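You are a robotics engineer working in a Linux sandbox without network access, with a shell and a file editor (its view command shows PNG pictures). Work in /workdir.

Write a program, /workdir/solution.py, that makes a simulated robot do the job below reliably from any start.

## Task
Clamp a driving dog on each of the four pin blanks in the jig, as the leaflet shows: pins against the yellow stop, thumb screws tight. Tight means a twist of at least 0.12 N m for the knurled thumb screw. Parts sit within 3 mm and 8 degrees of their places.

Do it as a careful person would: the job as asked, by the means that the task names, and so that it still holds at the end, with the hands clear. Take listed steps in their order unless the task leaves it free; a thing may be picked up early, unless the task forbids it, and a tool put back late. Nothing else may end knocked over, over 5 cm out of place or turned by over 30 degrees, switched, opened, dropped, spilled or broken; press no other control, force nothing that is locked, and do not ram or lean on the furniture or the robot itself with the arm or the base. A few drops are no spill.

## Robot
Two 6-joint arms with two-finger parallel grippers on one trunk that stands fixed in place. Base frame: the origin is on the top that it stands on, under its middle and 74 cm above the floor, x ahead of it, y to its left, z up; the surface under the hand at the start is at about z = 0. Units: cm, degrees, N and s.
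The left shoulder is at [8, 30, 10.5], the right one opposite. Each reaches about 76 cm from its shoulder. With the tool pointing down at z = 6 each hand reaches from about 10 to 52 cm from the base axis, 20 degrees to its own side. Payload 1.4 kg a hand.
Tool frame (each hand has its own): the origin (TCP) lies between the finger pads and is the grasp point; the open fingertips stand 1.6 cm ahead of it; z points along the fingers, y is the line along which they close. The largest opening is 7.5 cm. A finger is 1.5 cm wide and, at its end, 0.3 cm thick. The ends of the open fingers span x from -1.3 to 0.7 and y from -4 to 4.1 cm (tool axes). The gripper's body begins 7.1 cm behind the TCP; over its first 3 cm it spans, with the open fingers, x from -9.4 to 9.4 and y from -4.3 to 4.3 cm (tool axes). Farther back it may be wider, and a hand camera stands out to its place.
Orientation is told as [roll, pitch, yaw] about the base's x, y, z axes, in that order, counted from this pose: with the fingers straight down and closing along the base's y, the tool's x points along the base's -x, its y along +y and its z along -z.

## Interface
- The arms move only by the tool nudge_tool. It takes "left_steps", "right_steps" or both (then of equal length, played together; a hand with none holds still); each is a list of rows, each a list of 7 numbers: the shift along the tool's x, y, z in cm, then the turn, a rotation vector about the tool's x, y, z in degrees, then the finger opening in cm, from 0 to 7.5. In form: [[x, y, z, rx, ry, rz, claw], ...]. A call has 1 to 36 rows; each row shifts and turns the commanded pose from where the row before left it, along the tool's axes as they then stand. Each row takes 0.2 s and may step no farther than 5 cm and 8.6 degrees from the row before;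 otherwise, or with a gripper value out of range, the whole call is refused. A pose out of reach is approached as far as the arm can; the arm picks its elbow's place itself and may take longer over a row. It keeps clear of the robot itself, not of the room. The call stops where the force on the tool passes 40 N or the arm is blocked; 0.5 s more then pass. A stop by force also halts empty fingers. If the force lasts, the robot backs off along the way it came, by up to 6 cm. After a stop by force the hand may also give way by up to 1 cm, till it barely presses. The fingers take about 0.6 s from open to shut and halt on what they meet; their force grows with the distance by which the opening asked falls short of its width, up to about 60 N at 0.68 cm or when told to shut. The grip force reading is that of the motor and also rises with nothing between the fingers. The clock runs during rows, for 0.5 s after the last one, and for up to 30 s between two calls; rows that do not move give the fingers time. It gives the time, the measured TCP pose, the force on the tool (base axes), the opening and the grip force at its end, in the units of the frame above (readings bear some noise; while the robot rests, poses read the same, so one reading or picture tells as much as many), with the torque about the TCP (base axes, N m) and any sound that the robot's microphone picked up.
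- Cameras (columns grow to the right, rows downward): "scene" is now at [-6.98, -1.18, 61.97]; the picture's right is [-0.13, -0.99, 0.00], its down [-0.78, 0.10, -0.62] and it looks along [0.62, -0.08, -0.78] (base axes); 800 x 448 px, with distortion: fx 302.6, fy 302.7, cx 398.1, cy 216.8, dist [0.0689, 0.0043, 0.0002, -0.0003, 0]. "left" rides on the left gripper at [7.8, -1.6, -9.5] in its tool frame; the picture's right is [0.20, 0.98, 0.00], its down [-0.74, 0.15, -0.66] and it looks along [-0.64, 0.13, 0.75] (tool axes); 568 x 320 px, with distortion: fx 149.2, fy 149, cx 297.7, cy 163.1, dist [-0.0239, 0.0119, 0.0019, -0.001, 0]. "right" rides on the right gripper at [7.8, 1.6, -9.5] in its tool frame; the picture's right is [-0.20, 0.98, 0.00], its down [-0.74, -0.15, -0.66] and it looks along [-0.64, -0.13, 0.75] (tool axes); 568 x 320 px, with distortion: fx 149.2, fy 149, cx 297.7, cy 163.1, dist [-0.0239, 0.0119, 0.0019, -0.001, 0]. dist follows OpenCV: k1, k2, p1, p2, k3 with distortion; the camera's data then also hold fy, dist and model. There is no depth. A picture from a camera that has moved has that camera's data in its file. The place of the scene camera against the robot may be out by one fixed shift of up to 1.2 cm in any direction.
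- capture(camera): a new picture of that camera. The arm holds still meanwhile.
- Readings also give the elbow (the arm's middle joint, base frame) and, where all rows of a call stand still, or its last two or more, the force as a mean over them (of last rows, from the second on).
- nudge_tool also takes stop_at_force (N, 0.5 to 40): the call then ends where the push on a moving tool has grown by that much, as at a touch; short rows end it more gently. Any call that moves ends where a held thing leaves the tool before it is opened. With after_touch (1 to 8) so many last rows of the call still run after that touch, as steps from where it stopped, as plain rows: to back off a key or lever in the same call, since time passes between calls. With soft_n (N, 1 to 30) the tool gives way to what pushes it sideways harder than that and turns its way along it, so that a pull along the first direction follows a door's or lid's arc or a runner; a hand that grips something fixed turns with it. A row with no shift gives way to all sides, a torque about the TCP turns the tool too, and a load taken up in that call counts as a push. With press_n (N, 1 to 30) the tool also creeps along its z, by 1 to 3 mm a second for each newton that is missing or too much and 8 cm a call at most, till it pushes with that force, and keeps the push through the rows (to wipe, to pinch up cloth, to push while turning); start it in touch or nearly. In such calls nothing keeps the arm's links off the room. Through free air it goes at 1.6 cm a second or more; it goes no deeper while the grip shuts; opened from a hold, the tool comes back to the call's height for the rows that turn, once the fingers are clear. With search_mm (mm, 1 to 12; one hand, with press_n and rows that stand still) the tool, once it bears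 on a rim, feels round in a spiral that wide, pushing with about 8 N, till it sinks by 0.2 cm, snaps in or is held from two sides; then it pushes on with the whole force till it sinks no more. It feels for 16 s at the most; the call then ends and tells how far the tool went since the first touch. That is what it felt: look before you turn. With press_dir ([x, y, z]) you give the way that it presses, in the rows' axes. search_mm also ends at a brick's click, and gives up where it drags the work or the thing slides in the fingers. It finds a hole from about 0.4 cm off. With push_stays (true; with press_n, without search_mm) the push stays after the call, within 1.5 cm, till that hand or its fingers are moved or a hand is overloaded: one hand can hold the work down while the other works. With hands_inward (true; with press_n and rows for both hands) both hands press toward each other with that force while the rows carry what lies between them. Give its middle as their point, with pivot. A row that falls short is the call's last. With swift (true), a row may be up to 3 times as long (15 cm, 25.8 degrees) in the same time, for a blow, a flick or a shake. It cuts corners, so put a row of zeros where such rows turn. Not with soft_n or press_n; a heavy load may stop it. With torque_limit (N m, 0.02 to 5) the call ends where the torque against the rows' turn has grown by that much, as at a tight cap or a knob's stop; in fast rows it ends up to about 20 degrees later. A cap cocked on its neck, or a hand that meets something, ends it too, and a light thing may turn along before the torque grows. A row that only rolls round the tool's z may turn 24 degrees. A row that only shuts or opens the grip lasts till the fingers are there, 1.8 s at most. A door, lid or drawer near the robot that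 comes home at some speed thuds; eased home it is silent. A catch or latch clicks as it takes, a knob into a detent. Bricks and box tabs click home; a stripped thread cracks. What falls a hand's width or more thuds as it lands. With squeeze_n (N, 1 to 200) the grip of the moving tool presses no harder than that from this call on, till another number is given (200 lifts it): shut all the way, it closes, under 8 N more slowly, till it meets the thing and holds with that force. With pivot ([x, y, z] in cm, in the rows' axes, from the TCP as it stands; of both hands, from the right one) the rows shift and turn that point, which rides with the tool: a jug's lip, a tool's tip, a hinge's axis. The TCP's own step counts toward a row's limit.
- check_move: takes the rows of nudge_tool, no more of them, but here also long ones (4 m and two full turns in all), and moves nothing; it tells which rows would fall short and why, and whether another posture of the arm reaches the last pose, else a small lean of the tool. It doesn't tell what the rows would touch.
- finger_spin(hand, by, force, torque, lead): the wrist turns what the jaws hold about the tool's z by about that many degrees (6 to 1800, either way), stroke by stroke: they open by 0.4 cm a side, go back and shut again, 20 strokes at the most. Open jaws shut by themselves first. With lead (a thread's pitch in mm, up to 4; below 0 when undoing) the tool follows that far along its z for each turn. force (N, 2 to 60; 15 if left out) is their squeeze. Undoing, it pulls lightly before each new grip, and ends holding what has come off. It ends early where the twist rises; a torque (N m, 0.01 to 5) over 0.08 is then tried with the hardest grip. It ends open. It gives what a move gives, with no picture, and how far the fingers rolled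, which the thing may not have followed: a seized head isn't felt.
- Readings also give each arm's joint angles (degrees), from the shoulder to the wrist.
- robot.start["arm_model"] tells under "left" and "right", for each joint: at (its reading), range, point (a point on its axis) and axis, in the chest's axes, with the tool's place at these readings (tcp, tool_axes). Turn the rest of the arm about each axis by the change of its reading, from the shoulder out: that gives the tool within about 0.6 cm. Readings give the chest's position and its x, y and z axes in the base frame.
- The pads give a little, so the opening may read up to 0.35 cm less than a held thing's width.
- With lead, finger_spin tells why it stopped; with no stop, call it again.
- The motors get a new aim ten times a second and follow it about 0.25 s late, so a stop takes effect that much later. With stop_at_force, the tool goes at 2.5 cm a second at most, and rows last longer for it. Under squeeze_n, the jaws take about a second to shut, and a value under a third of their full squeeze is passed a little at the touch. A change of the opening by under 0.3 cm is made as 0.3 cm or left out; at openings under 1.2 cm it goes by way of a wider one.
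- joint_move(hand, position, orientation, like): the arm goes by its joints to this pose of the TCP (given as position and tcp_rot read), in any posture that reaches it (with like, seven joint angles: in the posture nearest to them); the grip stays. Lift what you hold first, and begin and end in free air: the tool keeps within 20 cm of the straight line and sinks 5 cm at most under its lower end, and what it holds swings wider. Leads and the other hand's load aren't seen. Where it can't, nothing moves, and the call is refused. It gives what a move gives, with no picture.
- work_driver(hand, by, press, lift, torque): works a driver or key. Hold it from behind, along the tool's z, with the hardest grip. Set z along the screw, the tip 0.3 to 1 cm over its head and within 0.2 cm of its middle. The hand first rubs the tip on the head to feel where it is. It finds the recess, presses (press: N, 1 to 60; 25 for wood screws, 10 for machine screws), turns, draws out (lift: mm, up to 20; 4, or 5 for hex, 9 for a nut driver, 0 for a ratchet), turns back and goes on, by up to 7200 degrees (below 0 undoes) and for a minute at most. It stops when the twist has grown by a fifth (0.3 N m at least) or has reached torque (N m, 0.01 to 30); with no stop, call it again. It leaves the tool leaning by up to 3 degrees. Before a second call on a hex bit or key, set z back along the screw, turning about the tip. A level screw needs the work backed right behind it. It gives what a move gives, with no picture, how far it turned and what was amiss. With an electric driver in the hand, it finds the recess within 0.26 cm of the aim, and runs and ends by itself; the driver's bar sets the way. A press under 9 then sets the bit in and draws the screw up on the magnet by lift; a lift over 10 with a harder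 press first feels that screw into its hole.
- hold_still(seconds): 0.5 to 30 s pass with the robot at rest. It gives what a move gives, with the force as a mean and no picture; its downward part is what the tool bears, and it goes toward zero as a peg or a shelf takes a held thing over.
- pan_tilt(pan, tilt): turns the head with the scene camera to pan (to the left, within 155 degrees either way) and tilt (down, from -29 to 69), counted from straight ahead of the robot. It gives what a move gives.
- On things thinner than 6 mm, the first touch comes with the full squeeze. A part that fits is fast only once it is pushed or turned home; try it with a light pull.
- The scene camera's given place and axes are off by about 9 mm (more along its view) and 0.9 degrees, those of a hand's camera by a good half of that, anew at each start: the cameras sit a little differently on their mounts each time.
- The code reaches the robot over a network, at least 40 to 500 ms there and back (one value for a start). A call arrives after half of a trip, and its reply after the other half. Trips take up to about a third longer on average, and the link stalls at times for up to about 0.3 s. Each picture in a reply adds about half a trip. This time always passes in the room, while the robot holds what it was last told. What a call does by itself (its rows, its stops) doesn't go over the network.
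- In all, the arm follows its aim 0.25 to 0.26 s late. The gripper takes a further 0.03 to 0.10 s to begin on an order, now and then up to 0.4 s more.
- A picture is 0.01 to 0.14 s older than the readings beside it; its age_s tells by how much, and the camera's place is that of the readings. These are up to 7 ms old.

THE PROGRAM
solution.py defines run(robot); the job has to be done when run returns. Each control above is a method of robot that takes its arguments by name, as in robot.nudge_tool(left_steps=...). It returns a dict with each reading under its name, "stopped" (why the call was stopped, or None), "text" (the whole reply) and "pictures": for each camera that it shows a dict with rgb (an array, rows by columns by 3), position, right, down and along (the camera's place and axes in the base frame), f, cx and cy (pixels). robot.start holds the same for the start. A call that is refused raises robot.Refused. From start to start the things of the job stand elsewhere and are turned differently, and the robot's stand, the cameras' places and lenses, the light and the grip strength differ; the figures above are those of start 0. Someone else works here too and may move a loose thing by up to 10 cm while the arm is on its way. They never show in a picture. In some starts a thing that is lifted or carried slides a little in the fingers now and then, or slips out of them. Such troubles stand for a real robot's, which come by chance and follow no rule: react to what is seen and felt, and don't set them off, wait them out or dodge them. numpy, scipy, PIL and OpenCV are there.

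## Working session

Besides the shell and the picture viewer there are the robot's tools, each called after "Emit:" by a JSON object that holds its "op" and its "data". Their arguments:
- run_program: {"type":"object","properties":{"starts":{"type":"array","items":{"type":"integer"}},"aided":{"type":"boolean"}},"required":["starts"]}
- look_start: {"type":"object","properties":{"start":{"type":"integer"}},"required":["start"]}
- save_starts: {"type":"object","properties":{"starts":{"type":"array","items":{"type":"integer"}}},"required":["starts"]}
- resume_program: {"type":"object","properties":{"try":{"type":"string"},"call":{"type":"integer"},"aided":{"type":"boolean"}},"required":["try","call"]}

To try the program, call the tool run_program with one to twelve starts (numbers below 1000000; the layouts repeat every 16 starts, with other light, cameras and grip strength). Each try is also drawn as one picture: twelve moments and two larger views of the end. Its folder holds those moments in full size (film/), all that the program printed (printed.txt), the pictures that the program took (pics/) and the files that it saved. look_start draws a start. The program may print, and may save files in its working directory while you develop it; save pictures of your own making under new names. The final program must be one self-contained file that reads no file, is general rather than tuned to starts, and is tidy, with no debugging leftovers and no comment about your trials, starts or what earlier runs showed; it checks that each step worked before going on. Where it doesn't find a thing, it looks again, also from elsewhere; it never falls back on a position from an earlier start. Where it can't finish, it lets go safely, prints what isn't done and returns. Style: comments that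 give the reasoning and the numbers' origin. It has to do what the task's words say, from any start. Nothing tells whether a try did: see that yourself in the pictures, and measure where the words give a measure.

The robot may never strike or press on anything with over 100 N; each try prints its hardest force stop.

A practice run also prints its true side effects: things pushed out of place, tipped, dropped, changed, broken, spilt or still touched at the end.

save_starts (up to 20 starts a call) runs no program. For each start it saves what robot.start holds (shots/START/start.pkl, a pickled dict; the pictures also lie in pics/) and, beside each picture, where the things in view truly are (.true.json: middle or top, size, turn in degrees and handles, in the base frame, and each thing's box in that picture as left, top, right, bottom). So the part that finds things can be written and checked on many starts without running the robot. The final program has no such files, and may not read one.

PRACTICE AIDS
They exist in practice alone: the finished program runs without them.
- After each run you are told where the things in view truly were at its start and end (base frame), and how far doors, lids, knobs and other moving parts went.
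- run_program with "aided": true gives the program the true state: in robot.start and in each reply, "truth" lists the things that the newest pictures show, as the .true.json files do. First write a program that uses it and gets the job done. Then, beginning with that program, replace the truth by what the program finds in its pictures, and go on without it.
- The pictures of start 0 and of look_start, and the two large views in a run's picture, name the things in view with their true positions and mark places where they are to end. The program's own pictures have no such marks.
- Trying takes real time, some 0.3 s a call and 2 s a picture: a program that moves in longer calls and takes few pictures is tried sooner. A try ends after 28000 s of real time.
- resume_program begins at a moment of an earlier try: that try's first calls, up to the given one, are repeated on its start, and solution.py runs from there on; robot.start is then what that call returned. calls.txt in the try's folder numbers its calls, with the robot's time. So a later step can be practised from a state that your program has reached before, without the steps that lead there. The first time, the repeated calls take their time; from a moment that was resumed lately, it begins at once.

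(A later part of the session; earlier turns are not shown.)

```bash
cd /workdir && cat src/i_grasp.py src/j_bench.py src/k_eyes.py
```

```text
# -------------------------------------------------------------------------- choosing a grasp

# Where a loose part can be held by its tail or shank, as (distance below its origin, turn about that).
STEMS = {'dog': [(down, yaw) for down in (2.7, 3.5) for yaw in range(0, 180, 15)], 'screw': [(1.6, 0)], 'pin': []}


def misses_body(kind, hold):
    """Whether fingers that shut on a part's stem get past its ring or head."""
    body = SHAPES[kind].lumps[0]
    outside = (apply(hold, HAND_BALLS[:, :3]) @ body[:, :3].T - body[:, 3]).max(1)
    return (outside > HAND_BALLS[:, 3] + .2).all()


def grips(kind, loose=False):
    """The ways to hold a part, as (tool pose in the part's frame, width held, opening, cost).

    The tool may lean about the line along which it closes; upright is best, since the camera
    then looks down the way that the part will go. A loose part may have to be taken from any
    side, and by the fingers' very ends or corners, as there is no room under it.
    """
    options, most = [], 180 if loose else 67.5
    ends = [(shift(x, 0, -depth), 6 * abs(x - .1) + 1) for x, depth in ((.1, 1.25), (-.25, 1.3), (.5, 1.3))] * loose
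    for lean in np.arange(-most, most + 1, 7.5):
        tilted, cost = DOWNWARD @ turn(y=lean), (lean / 35) ** 2
        options += [(shift(z=-down) @ turn(z=yaw) @ tilted @ end, .6, 1.7, 30 + more)
                    for down, yaw in STEMS[kind] for end, more in ends[:2]]
        if kind == 'dog':
            # Flat pads on the ring's faces square it up; the tips stay above the jig's cheeks.
            options.append((turn(z=90) @ tilted @ shift(.2, 0, -1.2), 1.38, 2.5, cost))
            options += [(turn(x=roll) @ tilted @ end, 3.4, 4.5, cost + more + 3 + abs(roll) / 15)
                        for roll in (-30, -15, 0, 15, 30) for end, more in [(shift(.1, 0, -.8), 0)] + ends]
        elif kind == 'screw':
            # The tips reach just past the head's underside, which is 5 mm above the block.
            options += [(tilted @ end, 2 * HEAD_RADIUS, 3.2, cost + more)
                        for end, more in [(shift(.1, 0, -1), 0), (shift(.1, 0, -1.25), .75)] + ends[1:]]
        elif abs(lean) < 70:
            # A pin is best held in the middle; its end is for when nothing else is within reach.
            options += [(shift(along) @ tilted @ end, 2 * PIN_RADIUS, 2.3, cost + more + (along / 2) ** 2)
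                        for along in (-6.2, -2.4, -1.6, -.8, 0, .8, 1.6, 2.4, 6.2)
                        for end, more in [(shift(.1, 0, -1), 0)] + ends]
    return [option for option in options if option[1] > 1 or misses_body(kind, option[0])]


def twins(kind):
    """The turns that leave a part looking the same, and the cost of each."""
    if kind == 'dog':
        return [(turn(z=yaw), 0) for yaw in (0, 180)]
    if kind == 'screw':
        return [(turn(z=yaw), 0) for yaw in range(0, 360, 10)]
    return [(turn(z=yaw) @ turn(x=roll), (roll / 30) ** 2) for yaw in (0, 180) for roll in range(-63, 64, 9)]


def above_table(kind, options, rest):
    """For each grip, whether the open hand stays above the table that a part rests on."""
    holds, openings = (np.array([option[k] for option in options]) for k in (0, 2))
    rises = (rest @ np.array([t for t, _ in twins(kind)])[:, None] @ holds)[..., 2, :]
    heights = rises[..., :3] @ HAND_BALLS[:, :3].T + rises[..., 3:] - HAND_BALLS[:, 3]
    heights += rises[..., 1:2] * np.outer(openings / 2, HAND_BALLS[:, 4])
    return (heights.min(2) > .15).any(0)


def grasp_costs(room, place, turns, holds, path=(), spare=0., back=BACK):
    """The cost of having a part at a place, for each hold (rows) and each of its turns (columns).

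    The hand must get there along its fingers, and also have room with the part at the poses in path.
    """
    arm = room.arm
    tools, *carried = [pose @ np.array([t for t, _ in turns]) @ holds[:, None] for pose in (place, *path)]
    ways = [tools, tools @ shift(z=-back / 2), tools @ shift(z=-back), *carried]
    postures = arm.solve(np.array(ways))
    margin = arm.margin(postures).min(0)
    cost = np.where(margin > 3, 6 / np.maximum(margin, 3) + [c for _, c in turns], np.inf)
    # A wrist bent far aside aims coarsely; a stretched elbow swings wide for a small step.
    cost += np.nan_to_num(((postures[0, ..., 4] - 90) / 45) ** 2 + (30 / postures[0, ..., 2]) ** 2)
    least = np.full(cost.shape, FAR)
    for way, needed in zip(postures, [.15, .25, .6] + [.15 + (way - place)[2, 3] / 10 for way in path]):
        fine = np.isfinite(cost)
        if fine.any():
            least[fine] = np.minimum(least[fine], room.clearance(way[fine]) - needed - spare)
            cost[least < 0] = np.inf
    # The command runs about 1 cm ahead of the hand, and the robot may refuse it next to its own arm.
    fine = np.isfinite(cost)
    if fine.any():
        cost[fine] += 3 * np.clip(1.3 - room.own_gap(postures[0][fine]), 0, 1)
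    return cost + 2 * np.exp(-abs(least) / .25)


def snapped(kind, width):
    """How shutting fingers move a part: to their middle, and square to their pads."""
    def snap(pose):
        axis, closing = pose[:3, 2 if kind == 'screw' or width < 1 else 0], np.array([0., 1, 0])
        flat = kind == 'dog' and 1 < width < 2
        goal = closing * np.sign(axis[1]) if flat else unit(axis * (1, 0, 1))
        swing = np.cross(axis, goal)
        axes = turn(*unit(swing) * angle(axis, goal))[:3, :3] @ pose[:3, :3]
        squared = [axes[0], axes[2]] if flat else [np.cross(goal, closing) @ axes]
        fixed = [np.r_[axes[1], 0, 0, 0]] + [np.r_[0, 0, 0, v] for v in squared]
        return frame(pose[:3, 3] * (1, 0, 1), axes), np.array(fixed)
    return snap


# ------------------------------------------------------------------------ finding the things

ON_TABLE = np.array([1, 1, .03, .05, .05, 5])  # a thing that stands flat can only slide and turn
# The play that a part has in its hole or notch.
IN_STORE = {'dog': (.05, .05, .03, 1, 1, 3), 'pin': (.15, .06, .03, 0, .2, .6),
            'screw': (.05, .05, .03, 1.5, 1.5, 0)}
SYMMETRY = {'jig': 360, 'leaflet': 360, 'dog block': 180, 'pin rest': 180, 'screw block': 90}
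# Balls (x, y, z, radius) round the post that carries the head.
MAST = np.array([(0, 0, 1, 6.3), (-1, 0, 6, 4.5)] + [(-z / 4, 0, z, 3.3) for z in range(10, 45, 4)])


class Bench:
    """The robot and the things before it, as far as they are known."""

    def __init__(self, robot):
        self.robot, self.belief, self.dice = robot, Belief(), np.random.default_rng(0)
        belief = self.belief
        self.arms = [Arm(robot, belief, side) for side in ('left', 'right')]
        head = Thing(belief, 'head', belief, spread=[.6] * 3 + [0] * 3)
        self.overhead = Thing(belief, 'camera', head, spread=[.5, .5, .8, .6, .6, .6])
        self.jig, self.leaflet = Thing(belief, 'jig'), Thing(belief, 'leaflet')
        self.stores = {kind: Thing(belief, name) for kind, name in STORES.items()}
        self.parts = {kind: [Thing(belief, kind, store, place, IN_STORE[kind]) for place in PLACES[kind]]
                      for kind, store in self.stores.items()}
        self.things = [self.jig, self.leaflet, *self.stores.values(), *sum(self.parts.values(), [])]
        # No wall stands where the arms were at first, nor within elbow room of their bases.
        self.unwalled = [extent(*arm.balls(arm.angles(), arm.hand(arm.width))) for arm in self.arms]
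        self.unwalled.append(extent(np.array([arm.chain.base for arm in self.arms]), np.full(2, 16)))

    def open_to(self):
        """How far toward each bearing there is no wall. Walls aren't sought in the pictures."""
        places = [thing.pose()[:2, 3] for thing in (self.jig, *self.stores.values()) if thing.known()]
        return np.max(self.unwalled + [place @ BEARINGS + 5 for place in places], 0)

    def group(self, thing):
        """The thing and the parts that rest on it."""
        return [thing] + [part for part in self.things if part.parent is thing]

    def view(self, arm=None, picture=None):
        """A new picture from an arm's camera or, with no arm, from the head's."""
        name = arm.side if arm else 'scene'
        picture = picture or self.robot.capture(camera=name)['pictures'][name]
        if not arm:
            self.overhead.nominal = camera_pose(picture)
        centres, radii = [MAST[:, :3]], [MAST[:, 3]]
        for other in self.arms:
            c, r = other.balls(other.angles(), other.hand(other.width, other is not arm))
            if other is arm:  # its own hand is known to the pixel, and its links are behind it
                c, r = np.delete(c, range(7, 14), 0), np.delete(r, range(7, 14)) + .17
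            centres.append(c)
            radii.append(r + (other is not arm))
        balls = np.concatenate(centres), np.concatenate(radii)
        return View(picture, arm.eye if arm else self.overhead, self.things, balls)

    def find(self, thing, view):
        """Seeks a thing that stands on the table all over a picture; tells whether it was found."""
        before = thing.parent and thing.local()
        group, kind = self.group(thing), thing.kind
        thing.parent = None
        doubt, yaws = np.zeros(TABLE.shape[:2]), [(yaw, 0) for yaw in range(0, SYMMETRY[kind], 6)]
        for other in (self.jig, *self.stores.values()):
            if other.known():
                middle, half, _ = other.shape.hull
                doubt += 9 * (abs(apply(inv(other.pose() @ middle), TABLE)) < half + 3)[..., :2].all(2)
        depleted = thing in self.stores.values() and len(group) < 5
        if before is not None:
            # It is moved by 10 cm at most, and its old place is sure once parts have come from there.
            # Its last parts don't tell its turn.
            doubt += np.clip((norm(TABLE - before[:3, 3]) - 12) / 15, 0, 9 if depleted else .15)
            heading = gap(np.eye(4), before)[5]
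            yaws = [(heading + yaw, min(abs(yaw) / 300, .1)) for yaw in range(-180, 180, 6)]
        marks = pattern(kind, [part.nominal for part in group[1:]])
        spread, best = ON_TABLE * (2 if depleted or thing is self.leaflet else 1), None
        for _, (score, place) in zip(range(3), TopView(view).candidates(marks, yaws, doubt)):
            if score < .15 or best and score < .7 * best[2]:
                break
            # Four dogs stand in a square, but their block and their rings are not square.
            for pose in (place, place @ turn(z=90))[:1 + (kind == 'dog block' and not depleted)]:
                thing.put(self.belief, pose, spread)
                fit = view.fit(group)
                # Clutter can pass either test, but it doesn't do well in both.
                likely = fit.count > 60 and fit.quality + min(score, .5) > 1.05
                if likely and (not best or fit.merit() > best[0].merit()):
                    best = fit, pose, score
        if best:
            thing.put(self.belief, best[1], ON_TABLE * (9, 9, 1, 1, 1, 4))
            view.accept(thing, best[0])
        elif before is None:
            thing.parent = None
        else:
            thing.put(self.belief, before, ON_TABLE)
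        return bool(best)


# ------------------------------------------------------------------------ looking and moving

# The share of an outline's points that lie on edges. Chance alone gives up to 0.25 at a given
# place, and up to 0.45 at the best place that a search can find. A store that has been moved
# still matches in part where it was, so it must do somewhat better than a small part.
SEEN, STILL_THERE, FOUND = .33, .4, .5
# Hands drawn in, as (distance from the arm's base, height, lean of the fingers from straight down).
LOOKOUTS, UPRIGHT = [(18, 18, 15), (25, 22, 25)], (26, 60, 90)


class Worker(Bench):
    """Moves the arms about the bench and keeps the estimate true by looking."""

    def spot(self, view, thing, *spreads, group=None, doubted=None, found=FOUND):
        """Fits a thing where it is believed to be or, if that fits better, moved by a spread.

        With doubted, it is that arm's errors that are spread instead.
        """
        cov, best = self.belief.cov, None
        for k, spread in enumerate((0, *spreads)):
            self.belief.cov = cov.copy()
            (doubted or thing).loosen(spread)
            fit = view.fit(group or [thing])
            merit = fit.merit() - k * (2 + .04 * fit.count)
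            needed = found if k else SEEN if thing.kind in STORES else STILL_THERE
            if fit.quality > needed and (not best or merit > best[0]):
                best = merit, fit, self.belief.cov
            if fit.quality > .75:
                break
        self.belief.cov = best[2] if best else cov
        if best:
            view.accept(thing, best[1])

    def look(self, arm, picture=None):
        """A view from a hand. Its fingers tell how its camera sits on it."""
        view = self.view(arm, picture)
        if not arm.held:
            arm.fingers.shape = finger_shape(arm.width)
            self.spot(view, arm.fingers)
        return view

    def room(self, arm, **options):
        return Room(self, arm, max(arm.width, arm.claw), loaded=True, **options)

    def go(self, arm, posture):
        """Takes an arm to a posture, once the other one is out of its way."""
        arm.check(posture)
        centres, radii = arm.balls(between(posture, arm.angles())[::4], arm.hand(arm.width)[::3])
        self.park(self.arms[arm is self.arms[0]], centres.reshape(-1, 3), np.tile(radii, len(centres)))
        arm.glide(self.room(arm).route(posture))

    def stand_off(self, arm, pose):
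        """A posture back from a pose that is safe while the arm may still be 2 cm wrong."""
        poses = np.array([shift(z=up) @ pose @ shift(z=-back) for up in (0, 2, 4, 6) for back in (0, 2, 4, 6, 9)])
        postures = arm.solve(poses)
        clearance = self.room(arm, alone=True).clearance(np.nan_to_num(postures))
        worth = np.minimum(clearance, 3.5) - norm(poses[:, :3, 3] - pose[:3, 3]) / 10
        return postures[np.argmax(np.where(arm.margin(postures) > 3, worth, -99))]

    def folded(self, arm, folds):
        """The postures with the hand drawn in that are clear of all things and of any wall."""
        poses = [shift(*arm.chain.base[:2]) @ turn(z=yaw) @ shift(reach, 0, height) @ turn(y=-lean) @ DOWNWARD
                 for yaw in range(-100, 101, 10) for reach, height, lean in folds]
        postures, room = arm.solve(np.array(poses)), self.room(arm)
        postures = postures[arm.margin(postures) > 3]
        clearance = np.minimum(room.clearance(postures), 3.5 - room.beyond(postures, room.open_to))
        return postures[clearance >= min(3.5, clearance.max())]

    def park(self, arm, centres, radii):
        """Folds an arm away from a set of balls, unless there is room for a hand to turn between them."""
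        def room(postures):
            own, sizes = arm.balls(postures, arm.hand(arm.width)[::3])
            return apart(own[:, 4:], sizes[4:], centres[None], radii)

        if room(arm.angles()[None])[0] < 13:
            postures = np.r_[[arm.angles()], self.folded(arm, LOOKOUTS + [UPRIGHT])]
            best = np.argmax(np.minimum(room(postures), 22) - norm((postures - arm.angles()) * LEVERS) / 20)
            if norm(postures[best] - postures[0]) > 5:
                arm.glide(self.room(arm).route(postures[best]))

    def glance(self, aside, up):
        """A view with the head turned from where it looked at first."""
        pan, tilt = self.robot.start['head pan, tilt']
        self.robot.pan_tilt(pan=pan + aside, tilt=tilt - up)
        view = self.view()
        self.robot.pan_tilt(pan=pan, tilt=tilt)
        return view

    def lookouts(self):
        """Ever new views: from the head, from the hands, and with each arm folded in and swung about."""
        yield self.view()
        for arm in self.arms:
            yield self.look(arm)
        yield self.glance(0, 20)
        used = {arm: [] for arm in self.arms}
        for _ in range(4):
            for arm in sorted(self.arms, key=lambda arm: norm(arm.chain.base - self.heart())):
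                postures = self.folded(arm, LOOKOUTS)
                swing = abs(postures[:, :1] - [arm.q[0], *used[arm]])
                fresh = (swing[:, 1:] > 25).all(1)
                if fresh.any():
                    self.go(arm, postures[fresh][swing[fresh, 0].argmin()])
                    used[arm].append(arm.q[0])
                    yield self.view()
                    yield self.look(arm)
        for aside in (35, -35):
            yield self.glance(aside, 12)

    def close_views(self, part, point, count):
        """Views of a spot where a part may be, from some 10 cm beyond the open fingers, each from another side."""
        draws = self.dice.uniform((-6, -5, -13, -25, -60, 0), (0, 5, -7, 25, 40, 360), (700, 6))
        poses = np.array([frame(point) @ turn(z=yaw) @ turn(aside, lean) @ DOWNWARD @ shift(*away)
                          for *away, aside, lean, yaw in draws])
        for arm in sorted(self.arms, key=lambda arm: norm(arm.chain.base - point)):
            postures, eyes = arm.solve(poses), (poses @ arm.eye.local())[:, :3, 3]
            fine = arm.margin(postures) > 5
            fine[fine] = self.room(arm, alone=True).clearance(postures[fine]) > 2
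            hidden = blocked(point, eyes, [thing for thing in self.things if thing is not part], ~fine)
            poor = 60 * hidden + angle(eyes - point, UP) / 2 + 4 * norm(eyes - point)
            while fine.any() and count:
                best = np.where(fine, poor + norm((postures - arm.angles()) * LEVERS) / 2, np.inf).argmin()
                self.go(arm, postures[best])
                if not arm.held and self.room(arm).clearance(arm.angles()[None])[0] > 3:
                    arm.open(7.5)
                yield self.look(arm)
                fine &= angle(eyes - point, eyes[best] - point) > 28
                count -= 1

    def heart(self):
        return self.jig.pose()[:3, 3] if self.jig.known() else np.zeros(3)

    def seek(self, things):
        """Looks from one place after another till all these things are found.

        The leaflet is tall and easily toppled, but it need not be on the bench at all. So it is
        given up after eight views, by which time both arms have been drawn out of the way.
        """
        for count, view in enumerate(self.lookouts(), 1):
            things = [thing for thing in things
                      if not self.find(thing, view) and (thing is not self.leaflet or count < 8)]
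            if not things:
                return
        raise Trouble('not found: ' + ', '.join(thing.kind for thing in things))

    def survey(self):
        start = self.robot.start['pictures']
        for arm in self.arms:
            self.look(arm, start[arm.side])
        view = self.view(None, start['scene'])
        missing = [thing for thing in (self.jig, self.leaflet, *self.stores.values()) if not self.find(thing, view)]
        if missing:
            self.seek(missing)
```

```bash
cd /workdir && grep -n "truth\|pickle\|open(\|imwrite\|log(" solution.py | grep -v "arm.open\|def open\|np.log" ; cp solution.py /tmp/final_v1.py; md5sum solution.py
```

```text
03d68646b78385d24e52ec51245d4f46  solution.py
```

Emit:
{"op": "run_program", "data": {"starts": [400,401,402,403,404,405,406,407,408,409,410,412]}}

```text
start 400: the program ran to its end; ended at 1951 s after 913 calls; force stops 0; side effects: none; picture: runs/046_start400/film.png
truly, at the start (base frame, cm): tailed driving dog middle [20.6, -3.4, 3.7], turned -176.0 degrees; plain pin blank middle [79.5, 10.1, 2.6], turned -148.0 degrees; tailed driving dog middle [14.2, -3.9, 3.7], turned -176.0 degrees; plain pin blank middle [76.0, 7.8, 2.6], turned -148.0 degrees; tailed driving dog middle [21.0, -9.8, 3.7], turned -176.0 degrees; plain pin blank middle [72.4, 5.6, 2.6], turned -148.0 degrees; tailed driving dog middle [14.6, -10.3, 3.7], turned -176.0 degrees; plain pin blank middle [68.9, 3.3, 2.6], turned -148.0 degrees; knurled thumb screw middle [27.3, 15.3, 1.8], turned 152.0 degrees; knurled thumb screw middle [22.7, 17.7, 1.8], turned 152.0 degrees; knurled thumb screw middle [24.9, 10.7, 1.8], turned 152.0 degrees; knurled thumb screw middle [20.3, 13.1, 1.8], turned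 152.0 degrees; screw block middle [23.8, 14.2, 0.9], turned 152.0 degrees; leaflet middle [64.5, -29.4, 13.3], turned -159.0 degrees; dog block middle [17.6, -6.8, 1.4], turned -176.0 degrees; pin rest middle [74.2, 6.7, 1.4], turned -148.0 degrees
truly, at the end (base frame, cm): tailed driving dog middle [46.5, -5.4, 4.3], turned -179.0 degrees; plain pin blank middle [53.5, 0.0, 5.6], turned -180.0 degrees; tailed driving dog middle [32.5, -5.4, 4.3], turned -180.0 degrees; plain pin blank middle [46.5, 0.0, 5.6], turned -180.0 degrees; tailed driving dog middle [53.5, -5.4, 4.3], turned -179.0 degrees; plain pin blank middle [32.5, 0.0, 5.6], turned -180.0 degrees; tailed driving dog middle [39.5, -5.4, 4.3], turned 179.0 degrees; plain pin blank middle [39.5, 0.0, 5.6], turned -180.0 degrees; knurled thumb screw middle [46.5, -5.4, 7.6], turned 120.0 degrees; knurled thumb screw middle [53.5, -5.4, 7.6], turned 111.0 degrees; knurled thumb screw middle [39.5, -5.4, 7.6], turned 129.0 degrees; knurled thumb screw middle [32.5, -5.4, 7.6], turned 120.0 degrees; dog block middle [17.6, -6.9, 1.4], turned -176.0 degrees; screw block middle [23.8, 14.1, 0.9], turned 153.0 degrees
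Done: 4 of 4 dogs seated, 4 of 4 pins against the stop, 4 of 4 screws tight

start 401: the program ran to its end; ended at 1643 s after 745 calls; force stops 0; side effects: none; picture: runs/046_start401/film.png
truly, at the start (base frame, cm): tailed driving dog middle [34.8, -43.9, 3.7], turned -92.0 degrees; plain pin blank middle [27.8, 26.2, 2.6], turned -83.0 degrees; tailed driving dog middle [34.5, -50.3, 3.7], turned -92.0 degrees; plain pin blank middle [28.3, 22.0, 2.6], turned -83.0 degrees; tailed driving dog middle [41.2, -44.2, 3.7], turned -92.0 degrees; plain pin blank middle [28.8, 17.9, 2.6], turned -83.0 degrees; tailed driving dog middle [40.9, -50.6, 3.7], turned -92.0 degrees; plain pin blank middle [29.3, 13.7, 2.6], turned -83.0 degrees; knurled thumb screw middle [23.0, -39.0, 1.8], turned -92.0 degrees; knurled thumb screw middle [22.8, -44.2, 1.8], turned -92.0 degrees; knurled thumb screw middle [28.2, -39.2, 1.8], turned -92.0 degrees; knurled thumb screw middle [28.0, -44.4, 1.8], turned -92.0 degrees; pin rest middle [28.6, 19.9, 1.4], turned -83.0 degrees; screw block middle [25.5, -41.7, 0.9], turned -92.0 degrees; dog block middle [37.8, -47.3, 1.4], turned -92.0 degrees; brown crate middle [67.0, 35.5, 5.2], turned -87.0 degrees
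truly, at the end (base frame, cm): tailed driving dog middle [35.4, -27.5, 4.3], turned 91.0 degrees; plain pin blank middle [30.0, -6.5, 5.6], turned -90.0 degrees; tailed driving dog middle [35.4, -13.5, 4.3], turned 91.0 degrees; plain pin blank middle [30.0, -13.5, 5.6], turned -90.0 degrees; tailed driving dog middle [35.4, -20.5, 4.3], turned 89.0 degrees; plain pin blank middle [30.0, -20.5, 5.6], turned -90.0 degrees; tailed driving dog middle [35.4, -6.5, 4.3], turned 90.0 degrees; plain pin blank middle [30.0, -27.5, 5.6], turned -90.0 degrees; knurled thumb screw middle [35.4, -20.5, 7.6], turned -51.0 degrees; knurled thumb screw middle [35.4, -27.5, 7.6], turned -49.0 degrees; knurled thumb screw middle [35.4, -6.5, 7.6], turned -30.0 degrees; knurled thumb screw middle [35.4, -13.5, 7.6], turned -27.0 degrees; screw block middle [25.6, -41.6, 0.9], turned -92.0 degrees; pin rest middle [28.5, 20.0, 1.4], turned -83.0 degrees; dog block middle [37.8, -47.3, 1.4], turned -93.0 degrees; brown crate middle [67.0, 35.5, 5.2], turned -87.0 degrees
Done: 4 of 4 dogs seated, 4 of 4 pins against the stop, 4 of 4 screws tight

start 402: the program ran to its end; ended at 2268 s after 1067 calls; force stops 0; side effects: none; picture: runs/046_start402/film.png
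truly, at the start (base frame, cm): tailed driving dog middle [16.3, -5.4, 3.7], turned -170.0 degrees; plain pin blank middle [79.9, 6.8, 2.6], turned -149.0 degrees; tailed driving dog middle [10.0, -6.5, 3.7], turned -170.0 degrees; plain pin blank middle [76.3, 4.6, 2.6], turned -149.0 degrees; tailed driving dog middle [17.3, -11.7, 3.7], turned -170.0 degrees; plain pin blank middle [72.7, 2.4, 2.6], turned -149.0 degrees; tailed driving dog middle [11.0, -12.8, 3.7], turned -170.0 degrees; plain pin blank middle [69.2, 0.2, 2.6], turned -149.0 degrees; knurled thumb screw middle [31.7, 19.3, 1.8], turned -163.0 degrees; knurled thumb screw middle [26.7, 17.7, 1.8], turned -163.0 degrees; knurled thumb screw middle [33.2, 14.3, 1.8], turned -163.0 degrees; knurled thumb screw middle [28.3, 12.8, 1.8], turned -163.0 degrees; screw block middle [30.0, 16.0, 0.9], turned -163.0 degrees; dog block middle [13.6, -9.1, 1.4], turned -170.0 degrees; pin rest middle [74.5, 3.5, 1.4], turned -149.0 degrees
truly, at the end (base frame, cm): tailed driving dog middle [46.5, -5.4, 4.3], turned -179.0 degrees; plain pin blank middle [53.5, 0.0, 5.6], turned -180.0 degrees; tailed driving dog middle [32.5, -5.4, 4.3], turned -179.0 degrees; plain pin blank middle [46.5, 0.0, 5.6], turned -180.0 degrees; tailed driving dog middle [53.5, -5.4, 4.3], turned -179.0 degrees; plain pin blank middle [39.5, 0.0, 5.6], turned 0.0 degrees; tailed driving dog middle [39.5, -5.4, 4.3], turned -180.0 degrees; plain pin blank middle [32.5, 0.0, 5.6], turned 0.0 degrees; knurled thumb screw middle [32.5, -5.4, 7.6], turned 170.0 degrees; knurled thumb screw middle [53.5, -5.4, 7.6], turned 160.0 degrees; knurled thumb screw middle [39.5, -5.4, 7.6], turned 169.0 degrees; knurled thumb screw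 middle [46.5, -5.4, 7.6], turned 170.0 degrees; dog block middle [13.6, -9.1, 1.4], turned -170.0 degrees; screw block middle [29.8, 16.0, 0.9], turned -163.0 degrees
Done: 4 of 4 dogs seated, 4 of 4 pins against the stop, 4 of 4 screws tight

start 403: the program ran to its end; ended at 1657 s after 730 calls; force stops 0; side effects: none; picture: runs/046_start403/film.png
truly, at the start (base frame, cm): tailed driving dog middle [23.4, -60.8, 3.7], turned -73.0 degrees; plain pin blank middle [22.0, -0.7, 2.6], turned -97.0 degrees; tailed driving dog middle [25.3, -66.9, 3.7], turned -73.0 degrees; plain pin blank middle [21.4, -4.8, 2.6], turned -97.0 degrees; tailed driving dog middle [29.5, -58.9, 3.7], turned -73.0 degrees; plain pin blank middle [20.9, -9.0, 2.6], turned -97.0 degrees; tailed driving dog middle [31.4, -65.0, 3.7], turned -73.0 degrees; plain pin blank middle [20.4, -13.2, 2.6], turned -97.0 degrees; knurled thumb screw middle [2.2, -53.4, 1.8], turned -99.0 degrees; knurled thumb screw middle [1.4, -58.5, 1.8], turned -99.0 degrees; knurled thumb screw middle [7.3, -54.2, 1.8], turned -99.0 degrees; knurled thumb screw middle [6.5, -59.3, 1.8], turned -99.0 degrees; leaflet middle [49.0, -47.6, 13.3], turned -92.0 degrees; brown crate middle [57.0, 15.5, 5.2], turned -87.0 degrees; pin rest middle [21.2, -6.9, 1.4], turned -97.0 degrees; dog block middle [27.4, -62.9, 1.4], turned -73.0 degrees
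truly, at the end (base frame, cm): tailed driving dog middle [25.4, -33.5, 4.3], turned -89.0 degrees; plain pin blank middle [20.0, -33.5, 5.6], turned 90.0 degrees; tailed driving dog middle [25.4, -47.5, 4.3], turned -89.0 degrees; plain pin blank middle [20.0, -40.5, 5.6], turned -90.0 degrees; tailed driving dog middle [25.4, -26.5, 4.3], turned 91.0 degrees; plain pin blank middle [20.0, -47.5, 5.6], turned -90.0 degrees; tailed driving dog middle [25.4, -40.5, 4.3], turned -89.0 degrees; plain pin blank middle [20.0, -26.5, 5.6], turned -90.0 degrees; knurled thumb screw middle [25.4, -47.5, 7.6], turned -50.0 degrees; knurled thumb screw middle [25.4, -40.5, 7.6], turned -39.0 degrees; knurled thumb screw middle [25.4, -26.5, 7.6], turned -8.0 degrees; knurled thumb screw middle [25.4, -33.5, 7.6], turned -28.0 degrees; pin rest middle [21.2, -6.9, 1.4], turned -97.0 degrees; brown crate middle [57.0, 15.5, 5.2], turned -87.0 degrees
Done: 4 of 4 dogs seated, 4 of 4 pins against the stop, 4 of 4 screws tight

start 404: the program ran to its end; ended at 1777 s after 749 calls; force stops 0; side effects: none; picture: runs/046_start404/film.png
truly, at the start (base frame, cm): tailed driving dog middle [33.3, -41.8, 3.7], turned -67.0 degrees; plain pin blank middle [31.5, 31.6, 2.6], turned -73.0 degrees; tailed driving dog middle [35.8, -47.7, 3.7], turned -67.0 degrees; plain pin blank middle [32.8, 27.6, 2.6], turned -73.0 degrees; tailed driving dog middle [39.2, -39.4, 3.7], turned -67.0 degrees; plain pin blank middle [34.0, 23.6, 2.6], turned -73.0 degrees; tailed driving dog middle [41.7, -45.3, 3.7], turned -67.0 degrees; plain pin blank middle [35.2, 19.6, 2.6], turned -73.0 degrees; knurled thumb screw middle [19.1, -38.8, 1.8], turned -80.0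 degrees; knurled thumb screw middle [20.0, -43.9, 1.8], turned -80.0 degrees; knurled thumb screw middle [24.2, -37.9, 1.8], turned -80.0 degrees; knurled thumb screw middle [25.1, -43.0, 1.8], turned -80.0 degrees; pin rest middle [33.4, 25.6, 1.4], turned -73.0 degrees; screw block middle [22.1, -40.9, 0.9], turned -80.0 degrees; dog block middle [37.5, -43.5, 1.4], turned -67.0 degrees; brown crate middle [67.0, 35.5, 5.2], turned -87.0 degrees
truly, at the end (base frame, cm): tailed driving dog middle [35.4, -20.5, 4.3], turned -89.0 degrees; plain pin blank middle [30.0, -13.5, 5.6], turned -90.0 degrees; tailed driving dog middle [35.4, -13.5, 4.3], turned 90.0 degrees; plain pin blank middle [30.0, -6.5, 5.6], turned -90.0 degrees; tailed driving dog middle [35.4, -27.5, 4.3], turned -89.0 degrees; plain pin blank middle [30.0, -20.5, 5.6], turned -90.0 degrees; tailed driving dog middle [35.4, -6.5, 4.3], turned 91.0 degrees; plain pin blank middle [30.0, -27.5, 5.6], turned -90.0 degrees; knurled thumb screw middle [35.4, -20.5, 7.6], turned 2.0 degrees; knurled thumb screw middle [35.4, -27.5, 7.6], turned -29.0 degrees; knurled thumb screw middle [35.4, -13.5, 7.6], turned -30.0 degrees; knurled thumb screw middle [35.4, -6.5, 7.6], turned -9.0 degrees; pin rest middle [33.4, 25.5, 1.4], turned -73.0 degrees; screw block middle [22.2, -40.9, 0.9], turned -80.0 degrees; dog block middle [37.5, -43.5, 1.4], turned -67.0 degrees; brown crate middle [67.0, 35.5, 5.2], turned -87.0 degrees
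Done: 4 of 4 dogs seated, 4 of 4 pins against the stop, 4 of 4 screws tight

start 405: the program ran to its end; ended at 1717 s after 758 calls; force stops 0; side effects: none; picture: runs/046_start405/film.png
truly, at the start (base frame, cm): tailed driving dog middle [33.0, -37.4, 3.7], turned -95.0 degrees; plain pin blank middle [33.8, 30.2, 2.6], turned -82.0 degrees; tailed driving dog middle [32.5, -43.8, 3.7], turned -95.0 degrees; plain pin blank middle [34.4, 26.0, 2.6], turned -82.0 degrees; tailed driving dog middle [39.4, -38.0, 3.7], turned -95.0 degrees; plain pin blank middle [34.9, 21.8, 2.6], turned -82.0 degrees; tailed driving dog middle [38.9, -44.3, 3.7], turned -95.0 degrees; plain pin blank middle [35.5, 17.7, 2.6], turned -82.0 degrees; knurled thumb screw middle [18.5, -41.2, 1.8], turned -73.0 degrees; knurled thumb screw middle [20.0, -46.2, 1.8], turned -73.0 degrees; knurled thumb screw middle [23.5, -39.8, 1.8], turned -73.0 degrees; knurled thumb screw middle [25.0, -44.7, 1.8], turned -73.0 degrees; pin rest middle [34.7, 23.9, 1.4], turned -82.0 degrees; screw block middle [21.8, -43.0, 0.9], turned -73.0 degrees; dog block middle [36.0, -40.9, 1.4], turned -95.0 degrees; brown crate middle [67.0, 35.5, 5.2], turned -87.0 degrees
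truly, at the end (base frame, cm): tailed driving dog middle [35.4, -27.5, 4.3], turned 91.0 degrees; plain pin blank middle [30.0, -20.5, 5.6], turned -90.0 degrees; tailed driving dog middle [35.4, -6.5, 4.3], turned 90.0 degrees; plain pin blank middle [30.0, -6.5, 5.6], turned -90.0 degrees; tailed driving dog middle [35.4, -20.5, 4.3], turned 91.0 degrees; plain pin blank middle [30.0, -13.5, 5.6], turned -90.0 degrees; tailed driving dog middle [35.4, -13.5, 4.3], turned -89.0 degrees; plain pin blank middle [30.0, -27.5, 5.6], turned -90.0 degrees; knurled thumb screw middle [35.4, -13.5, 7.6], turned 21.0 degrees; knurled thumb screw middle [35.4, -27.5, 7.6], turned -18.0 degrees; knurled thumb screw middle [35.4, -20.5, 7.6], turned -29.0 degrees; knurled thumb screw middle [35.4, -6.5, 7.6], turned 0.0 degrees; screw block middle [21.8, -43.0, 0.9], turned -73.0 degrees; pin rest middle [34.6, 23.7, 1.4], turned -82.0 degrees; dog block middle [35.9, -40.9, 1.4], turned -95.0 degrees; brown crate middle [67.0, 35.5, 5.2], turned -87.0 degrees
Done: 4 of 4 dogs seated, 4 of 4 pins against the stop, 4 of 4 screws tight

start 406: the program ran to its end; ended at 1661 s after 725 calls; force stops 0; side effects: none; picture: runs/046_start406/film.png
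truly, at the start (base frame, cm): tailed driving dog middle [35.5, -58.8, 3.7], turned -89.0 degrees; plain pin blank middle [36.9, -3.7, 2.6], turned -115.0 degrees; tailed driving dog middle [35.6, -65.2, 3.7], turned -89.0 degrees; plain pin blank middle [35.1, -7.5, 2.6], turned -115.0 degrees; tailed driving dog middle [41.9, -58.7, 3.7], turned -89.0 degrees; plain pin blank middle [33.3, -11.3, 2.6], turned -115.0 degrees; tailed driving dog middle [42.0, -65.1, 3.7], turned -89.0 degrees; plain pin blank middle [31.6, -15.1, 2.6], turned -115.0 degrees; knurled thumb screw middle [22.6, -59.5, 1.8], turned -77.0 degrees; knurled thumb screw middle [23.7, -64.6, 1.8], turned -77.0 degrees; knurled thumb screw middle [27.6, -58.4, 1.8], turned -77.0 degrees; knurled thumb screw middle [28.8, -63.4, 1.8], turned -77.0 degrees; leaflet middle [57.2, -32.0, 13.3], turned -87.0 degrees; pin rest middle [34.2, -9.4, 1.4], turned -115.0 degrees; brown crate middle [67.0, 15.5, 5.2], turned -87.0 degrees; dog block middle [38.8, -62.0, 1.4], turned -89.0 degrees
truly, at the end (base frame, cm): tailed driving dog middle [35.4, -33.5, 4.3], turned -90.0 degrees; plain pin blank middle [30.0, -47.5, 5.6], turned -90.0 degrees; tailed driving dog middle [35.4, -26.5, 4.3], turned 89.0 degrees; plain pin blank middle [30.0, -40.5, 5.6], turned -90.0 degrees; tailed driving dog middle [35.4, -40.5, 4.3], turned -90.0 degrees; plain pin blank middle [30.0, -33.5, 5.6], turned -90.0 degrees; tailed driving dog middle [35.4, -47.5, 4.3], turned -88.0 degrees; plain pin blank middle [30.0, -26.5, 5.6], turned -90.0 degrees; knurled thumb screw middle [35.4, -33.5, 7.6], turned -20.0 degrees; knurled thumb screw middle [35.4, -47.5, 7.6], turned -39.0 degrees; knurled thumb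 screw middle [35.4, -40.5, 7.6], turned 169.0 degrees; knurled thumb screw middle [35.4, -26.5, 7.6], turned -11.0 degrees; pin rest middle [34.2, -9.5, 1.4], turned -115.0 degrees; brown crate middle [67.0, 15.5, 5.2], turned -87.0 degrees
Done: 4 of 4 dogs seated, 4 of 4 pins against the stop, 4 of 4 screws tight

start 407: the program ran to its end; ended at 1901 s after 782 calls; force stops 0; side effects: none; picture: runs/046_start407/film.png
truly, at the start (base frame, cm): tailed driving dog middle [33.4, -40.0, 3.7], turned -75.0 degrees; plain pin blank middle [35.0, 27.9, 2.6], turned -123.0 degrees; tailed driving dog middle [35.0, -46.2, 3.7], turned -75.0 degrees; plain pin blank middle [32.7, 24.4, 2.6], turned -123.0 degrees; tailed driving dog middle [39.6, -38.4, 3.7], turned -75.0 degrees; plain pin blank middle [30.5, 20.8, 2.6], turned -123.0 degrees; tailed driving dog middle [41.2, -44.6, 3.7], turned -75.0 degrees; plain pin blank middle [28.2, 17.3, 2.6], turned -123.0 degrees; knurled thumb screw middle [15.6, -40.5, 1.8], turned -73.0 degrees; knurled thumb screw middle [17.0, -45.4, 1.8], turned -73.0 degrees; knurled thumb screw middle [20.5, -39.0, 1.8], turned -73.0 degrees; knurled thumb screw middle [22.0, -44.0, 1.8], turned -73.0 degrees; pin rest middle [31.6, 22.6, 1.4], turned -123.0 degrees; screw block middle [18.8, -42.2, 0.9], turned -73.0 degrees; dog block middle [37.3, -42.3, 1.4], turned -75.0 degrees; brown crate middle [67.0, 35.5, 5.2], turned -87.0 degrees
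truly, at the end (base frame, cm): tailed driving dog middle [35.4, -27.5, 4.3], turned -89.0 degrees; plain pin blank middle [30.0, -20.5, 5.6], turned -90.0 degrees; tailed driving dog middle [35.4, -6.5, 4.3], turned 90.0 degrees; plain pin blank middle [30.0, -6.5, 5.6], turned -90.0 degrees; tailed driving dog middle [35.4, -20.5, 4.3], turned -89.0 degrees; plain pin blank middle [30.0, -13.5, 5.6], turned -90.0 degrees; tailed driving dog middle [35.4, -13.5, 4.3], turned 91.0 degrees; plain pin blank middle [30.0, -27.5, 5.6], turned 90.0 degrees; knurled thumb screw middle [35.4, -13.5, 7.6], turned 11.0 degrees; knurled thumb screw middle [35.4, -27.5, 7.6], turned -18.0 degrees; knurled thumb screw middle [35.4, -20.5, 7.6], turned 0.0 degrees; knurled thumb screw middle [35.4, -6.5, 7.6], turned 0.0 degrees; pin rest middle [31.6, 22.6, 1.4], turned -123.0 degrees; screw block middle [18.8, -42.2, 0.9], turned -73.0 degrees; dog block middle [37.3, -42.3, 1.4], turned -75.0 degrees; leaflet middle [56.6, -25.1, 13.3], turned -92.0 degrees
Trouble with a screw: right arm: stopped in row 11 (right hand): the held thing left the tool; the commanded pose is now the measured one
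Done: 4 of 4 dogs seated, 4 of 4 pins against the stop, 4 of 4 screws tight

start 408: the program ran to its end; ended at 1868 s after 781 calls; force stops 0; side effects: none; picture: runs/046_start408/film.png
truly, at the start (base frame, cm): tailed driving dog middle [34.5, -42.9, 3.7], turned -77.0 degrees; plain pin blank middle [29.1, 32.0, 2.6], turned -117.0 degrees; tailed driving dog middle [35.9, -49.2, 3.7], turned -77.0 degrees; plain pin blank middle [27.2, 28.2, 2.6], turned -117.0 degrees; tailed driving dog middle [40.7, -41.5, 3.7], turned -77.0 degrees; plain pin blank middle [25.3, 24.5, 2.6], turned -117.0 degrees; tailed driving dog middle [42.1, -47.7, 3.7], turned -77.0 degrees; plain pin blank middle [23.3, 20.8, 2.6], turned -117.0 degrees; knurled thumb screw middle [15.2, -37.0, 1.8], turned -92.0 degrees; knurled thumb screw middle [15.0, -42.2, 1.8], turned -92.0 degrees; knurled thumb screw middle [20.4, -37.3, 1.8], turned -92.0 degrees; knurled thumb screw middle [20.2, -42.4, 1.8], turned -92.0 degrees; pin rest middle [26.2, 26.4, 1.4], turned -117.0 degrees; screw block middle [17.7, -39.7, 0.9], turned -92.0 degrees; dog block middle [38.3, -45.3, 1.4], turned -77.0 degrees; brown crate middle [67.0, 35.5, 5.2], turned -87.0 degrees
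truly, at the end (base frame, cm): tailed driving dog middle [35.4, -27.5, 4.3], turned -92.0 degrees; plain pin blank middle [30.0, -20.5, 5.6], turned -90.0 degrees; tailed driving dog middle [35.4, -6.5, 4.3], turned 90.0 degrees; plain pin blank middle [30.0, -6.5, 5.6], turned -90.0 degrees; tailed driving dog middle [35.4, -20.5, 4.3], turned 92.0 degrees; plain pin blank middle [30.0, -13.5, 5.6], turned -90.0 degrees; tailed driving dog middle [35.4, -13.5, 4.3], turned 89.0 degrees; plain pin blank middle [30.0, -27.5, 5.6], turned -90.0 degrees; knurled thumb screw middle [35.4, -13.5, 7.6], turned 147.0 degrees; knurled thumb screw middle [35.4, -20.5, 7.6], turned 111.0 degrees; knurled thumb screw middle [35.4, -27.5, 7.6], turned 68.0 degrees; knurled thumb screw middle [35.4, -6.5, 7.6], turned 116.0 degrees; pin rest middle [26.2, 26.4, 1.4], turned -117.0 degrees; screw block middle [17.7, -39.8, 0.9], turned -93.0 degrees; dog block middle [38.3, -45.3, 1.4], turned -77.0 degrees; brown crate middle [67.0, 35.5, 5.2], turned -87.0 degrees
Trouble with a screw: right arm: stopped in row 9 (right hand): the held thing left the tool; the commanded pose is now the measured one
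Trouble with a screw: right arm: stopped in row 9 (right hand): the held thing left the tool; the commanded pose is now the measured one
Done: 4 of 4 dogs seated, 4 of 4 pins against the stop, 4 of 4 screws tight

start 409: the program ran to its end; ended at 1608 s after 746 calls; force stops 0; side effects: none; picture: runs/046_start409/film.png
truly, at the start (base frame, cm): tailed driving dog middle [35.2, -38.6, 3.7], turned -102.0 degrees; plain pin blank middle [31.8, 28.4, 2.6], turned -118.0 degrees; tailed driving dog middle [33.9, -44.9, 3.7], turned -102.0 degrees; plain pin blank middle [29.8, 24.7, 2.6], turned -118.0 degrees; tailed driving dog middle [41.5, -40.0, 3.7], turned -102.0 degrees; plain pin blank middle [27.8, 21.0, 2.6], turned -118.0 degrees; tailed driving dog middle [40.2, -46.2, 3.7], turned -102.0 degrees; plain pin blank middle [25.8, 17.3, 2.6], turned -118.0 degrees; knurled thumb screw middle [22.3, -37.4, 1.8], turned -111.0 degrees; knurled thumb screw middle [20.4, -42.3, 1.8], turned -111.0 degrees; knurled thumb screw middle [27.1, -39.3, 1.8], turned -111.0 degrees; knurled thumb screw middle [25.3, -44.2, 1.8], turned -111.0 degrees; pin rest middle [28.8, 22.8, 1.4], turned -118.0 degrees; screw block middle [23.8, -40.8, 0.9], turned -111.0 degrees; dog block middle [37.7, -42.4, 1.4], turned -102.0 degrees; brown crate middle [67.0, 35.5, 5.2], turned -87.0 degrees
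truly, at the end (base frame, cm): tailed driving dog middle [35.4, -27.5, 4.3], turned 91.0 degrees; plain pin blank middle [30.0, -6.5, 5.6], turned -90.0 degrees; tailed driving dog middle [35.4, -6.5, 4.3], turned 92.0 degrees; plain pin blank middle [30.0, -20.5, 5.6], turned -90.0 degrees; tailed driving dog middle [35.4, -13.5, 4.3], turned -88.0 degrees; plain pin blank middle [30.0, -13.5, 5.6], turned -90.0 degrees; tailed driving dog middle [35.4, -20.5, 4.3], turned 91.0 degrees; plain pin blank middle [30.0, -27.5, 5.6], turned 90.0 degrees; knurled thumb screw middle [35.4, -20.5, 7.6], turned -59.0 degrees; knurled thumb screw middle [35.4, -27.5, 7.6], turned -69.0 degrees; knurled thumb screw middle [35.4, -6.5, 7.6], turned -48.0 degrees; knurled thumb screw middle [35.4, -13.5, 7.6], turned -48.0 degrees; pin rest middle [28.8, 22.8, 1.4], turned -118.0 degrees; screw block middle [23.8, -40.8, 0.9], turned -112.0 degrees; dog block middle [37.7, -42.4, 1.4], turned -102.0 degrees; brown crate middle [67.0, 35.5, 5.2], turned -87.0 degrees
Done: 4 of 4 dogs seated, 4 of 4 pins against the stop, 4 of 4 screws tight

start 410: the program ran to its end; ended at 1931 s after 743 calls; force stops 0; side effects: none; picture: runs/046_start410/film.png
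truly, at the start (base frame, cm): tailed driving dog middle [34.5, -43.9, 3.7], turned -98.0 degrees; plain pin blank middle [30.3, 29.4, 2.6], turned -82.0 degrees; tailed driving dog middle [33.6, -50.3, 3.7], turned -98.0 degrees; plain pin blank middle [30.9, 25.2, 2.6], turned -82.0 degrees; tailed driving dog middle [40.9, -44.9, 3.7], turned -98.0 degrees; plain pin blank middle [31.5, 21.0, 2.6], turned -82.0 degrees; tailed driving dog middle [39.9, -51.2, 3.7], turned -98.0 degrees; plain pin blank middle [32.1, 16.9, 2.6], turned -82.0 degrees; knurled thumb screw middle [18.4, -42.2, 1.8], turned -65.0 degrees; knurled thumb screw middle [20.6, -46.9, 1.8], turned -65.0 degrees; knurled thumb screw middle [23.1, -39.9, 1.8], turned -65.0 degrees; knurled thumb screw middle [25.3, -44.6, 1.8], turned -65.0 degrees; pin rest middle [31.2, 23.1, 1.4], turned -82.0 degrees; screw block middle [21.8, -43.4, 0.9], turned -65.0 degrees; dog block middle [37.2, -47.6, 1.4], turned -98.0 degrees; brown crate middle [67.0, 35.5, 5.2], turned -87.0 degrees
truly, at the end (base frame, cm): tailed driving dog middle [35.4, -27.5, 4.3], turned 91.0 degrees; plain pin blank middle [30.0, -6.5, 5.6], turned -90.0 degrees; tailed driving dog middle [35.4, -6.5, 4.3], turned 91.0 degrees; plain pin blank middle [30.0, -20.5, 5.6], turned -90.0 degrees; tailed driving dog middle [35.4, -20.5, 4.3], turned 91.0 degrees; plain pin blank middle [30.0, -13.5, 5.6], turned -90.0 degrees; tailed driving dog middle [35.4, -13.5, 4.3], turned 92.0 degrees; plain pin blank middle [30.0, -27.5, 5.6], turned -90.0 degrees; knurled thumb screw middle [35.4, -27.5, 7.6], turned 11.0 degrees; knurled thumb screw middle [35.4, -20.5, 7.6], turned 1.0 degrees; knurled thumb screw middle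 [35.4, -13.5, 7.6], turned -9.0 degrees; knurled thumb screw middle [35.4, -6.5, 7.6], turned 10.0 degrees; screw block middle [21.9, -43.5, 0.9], turned -65.0 degrees; pin rest middle [31.2, 23.1, 1.4], turned -82.0 degrees; dog block middle [37.2, -47.6, 1.4], turned -98.0 degrees; brown crate middle [67.0, 35.5, 5.2], turned -87.0 degrees
Done: 4 of 4 dogs seated, 4 of 4 pins against the stop, 4 of 4 screws tight

start 412: the program ran to its end; ended at 1685 s after 740 calls; force stops 0; side effects: none; picture: runs/046_start412/film.png
truly, at the start (base frame, cm): tailed driving dog middle [24.8, -59.3, 3.7], turned -102.0 degrees; plain pin blank middle [21.7, -0.7, 2.6], turned -102.0 degrees; tailed driving dog middle [23.5, -65.5, 3.7], turned -102.0 degrees; plain pin blank middle [20.8, -4.8, 2.6], turned -102.0 degrees; tailed driving dog middle [31.1, -60.6, 3.7], turned -102.0 degrees; plain pin blank middle [19.9, -8.9, 2.6], turned -102.0 degrees; tailed driving dog middle [29.8, -66.9, 3.7], turned -102.0 degrees; plain pin blank middle [19.0, -13.0, 2.6], turned -102.0 degrees; knurled thumb screw middle [7.5, -56.6, 1.8], turned -89.0 degrees; knurled thumb screw middle [7.5, -61.8, 1.8], turned -89.0 degrees; knurled thumb screw middle [12.7, -56.6, 1.8], turned -89.0 degrees; knurled thumb screw middle [12.7, -61.8, 1.8], turned -89.0 degrees; screw block middle [10.1, -59.2, 0.9], turned -89.0 degrees; dog block middle [27.3, -63.1, 1.4], turned -102.0 degrees; brown crate middle [57.0, 15.5, 5.2], turned -87.0 degrees; pin rest middle [20.4, -6.9, 1.4], turned -102.0 degrees
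truly, at the end (base frame, cm): tailed driving dog middle [25.4, -33.5, 4.3], turned -88.0 degrees; plain pin blank middle [20.0, -33.5, 5.6], turned 90.0 degrees; tailed driving dog middle [25.4, -26.5, 4.3], turned 91.0 degrees; plain pin blank middle [20.0, -26.5, 5.6], turned 90.0 degrees; tailed driving dog middle [25.4, -40.5, 4.3], turned -90.0 degrees; plain pin blank middle [20.0, -47.5, 5.6], turned 90.0 degrees; tailed driving dog middle [25.4, -47.5, 4.3], turned -92.0 degrees; plain pin blank middle [20.0, -40.5, 5.6], turned -90.0 degrees; knurled thumb screw middle [25.4, -26.5, 7.6], turned 2.0 degrees; knurled thumb screw middle [25.4, -40.5, 7.6], turned -41.0 degrees; knurled thumb screw middle [25.4, -33.5, 7.6], turned -27.0 degrees; knurled thumb screw middle [25.4, -47.5, 7.6], turned -61.0 degrees; pin rest middle [20.4, -6.9, 1.4], turned -102.0 degrees; brown crate middle [57.0, 15.5, 5.2], turned -87.0 degrees; leaflet middle [47.3, -27.3, 13.3], turned -82.0 degrees
Done: 4 of 4 dogs seated, 4 of 4 pins against the stop, 4 of 4 screws tight
```

```bash
cd /workdir && head -c 600 runs/046_start406/calls.txt; echo; for s in 400 401 402 403 404 405 406 407 408 409 410 412; do echo $s $(grep -c -i "torque.*grown\|stopped.*torque" runs/046_start$s/calls.txt); done; grep -n -i "torque" runs/046_start406/calls.txt | tail -5 | cut -c1-300
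```

```text
1 6.1 s capture
2 7.3 s capture
3 8.8 s capture
4 11.9 s nudge_tool
5 16.0 s nudge_tool
6 16.2 s capture
7 18.3 s nudge_tool
8 18.5 s capture
9 20.7 s nudge_tool
10 20.8 s capture
11 23.8 s nudge_tool
12 24.9 s nudge_tool
13 26.8 s nudge_tool
14 30.1 s nudge_tool
15 30.3 s capture
16 34.3 s nudge_tool
17 34.5 s capture
18 36.7 s nudge_tool
19 36.9 s capture
20 39.6 s nudge_tool
21 39.8 s capture
22 42.8 s nudge_tool
23 43.0 s capture
24 47.1 s nudge_tool
25 47.3 s capture
26 50.2 s nudge_tool
27 51.4 s nudge_tool
28 52.7 s nudge_tool
29 55.2 s nudge_tool
30 55.4 s capture
31 60.6 s nudge_tool

400 0
401 0
402 0
403 0
404 0
405 0
406 0
407 0
408 0
409 0
410 0
412 0
```

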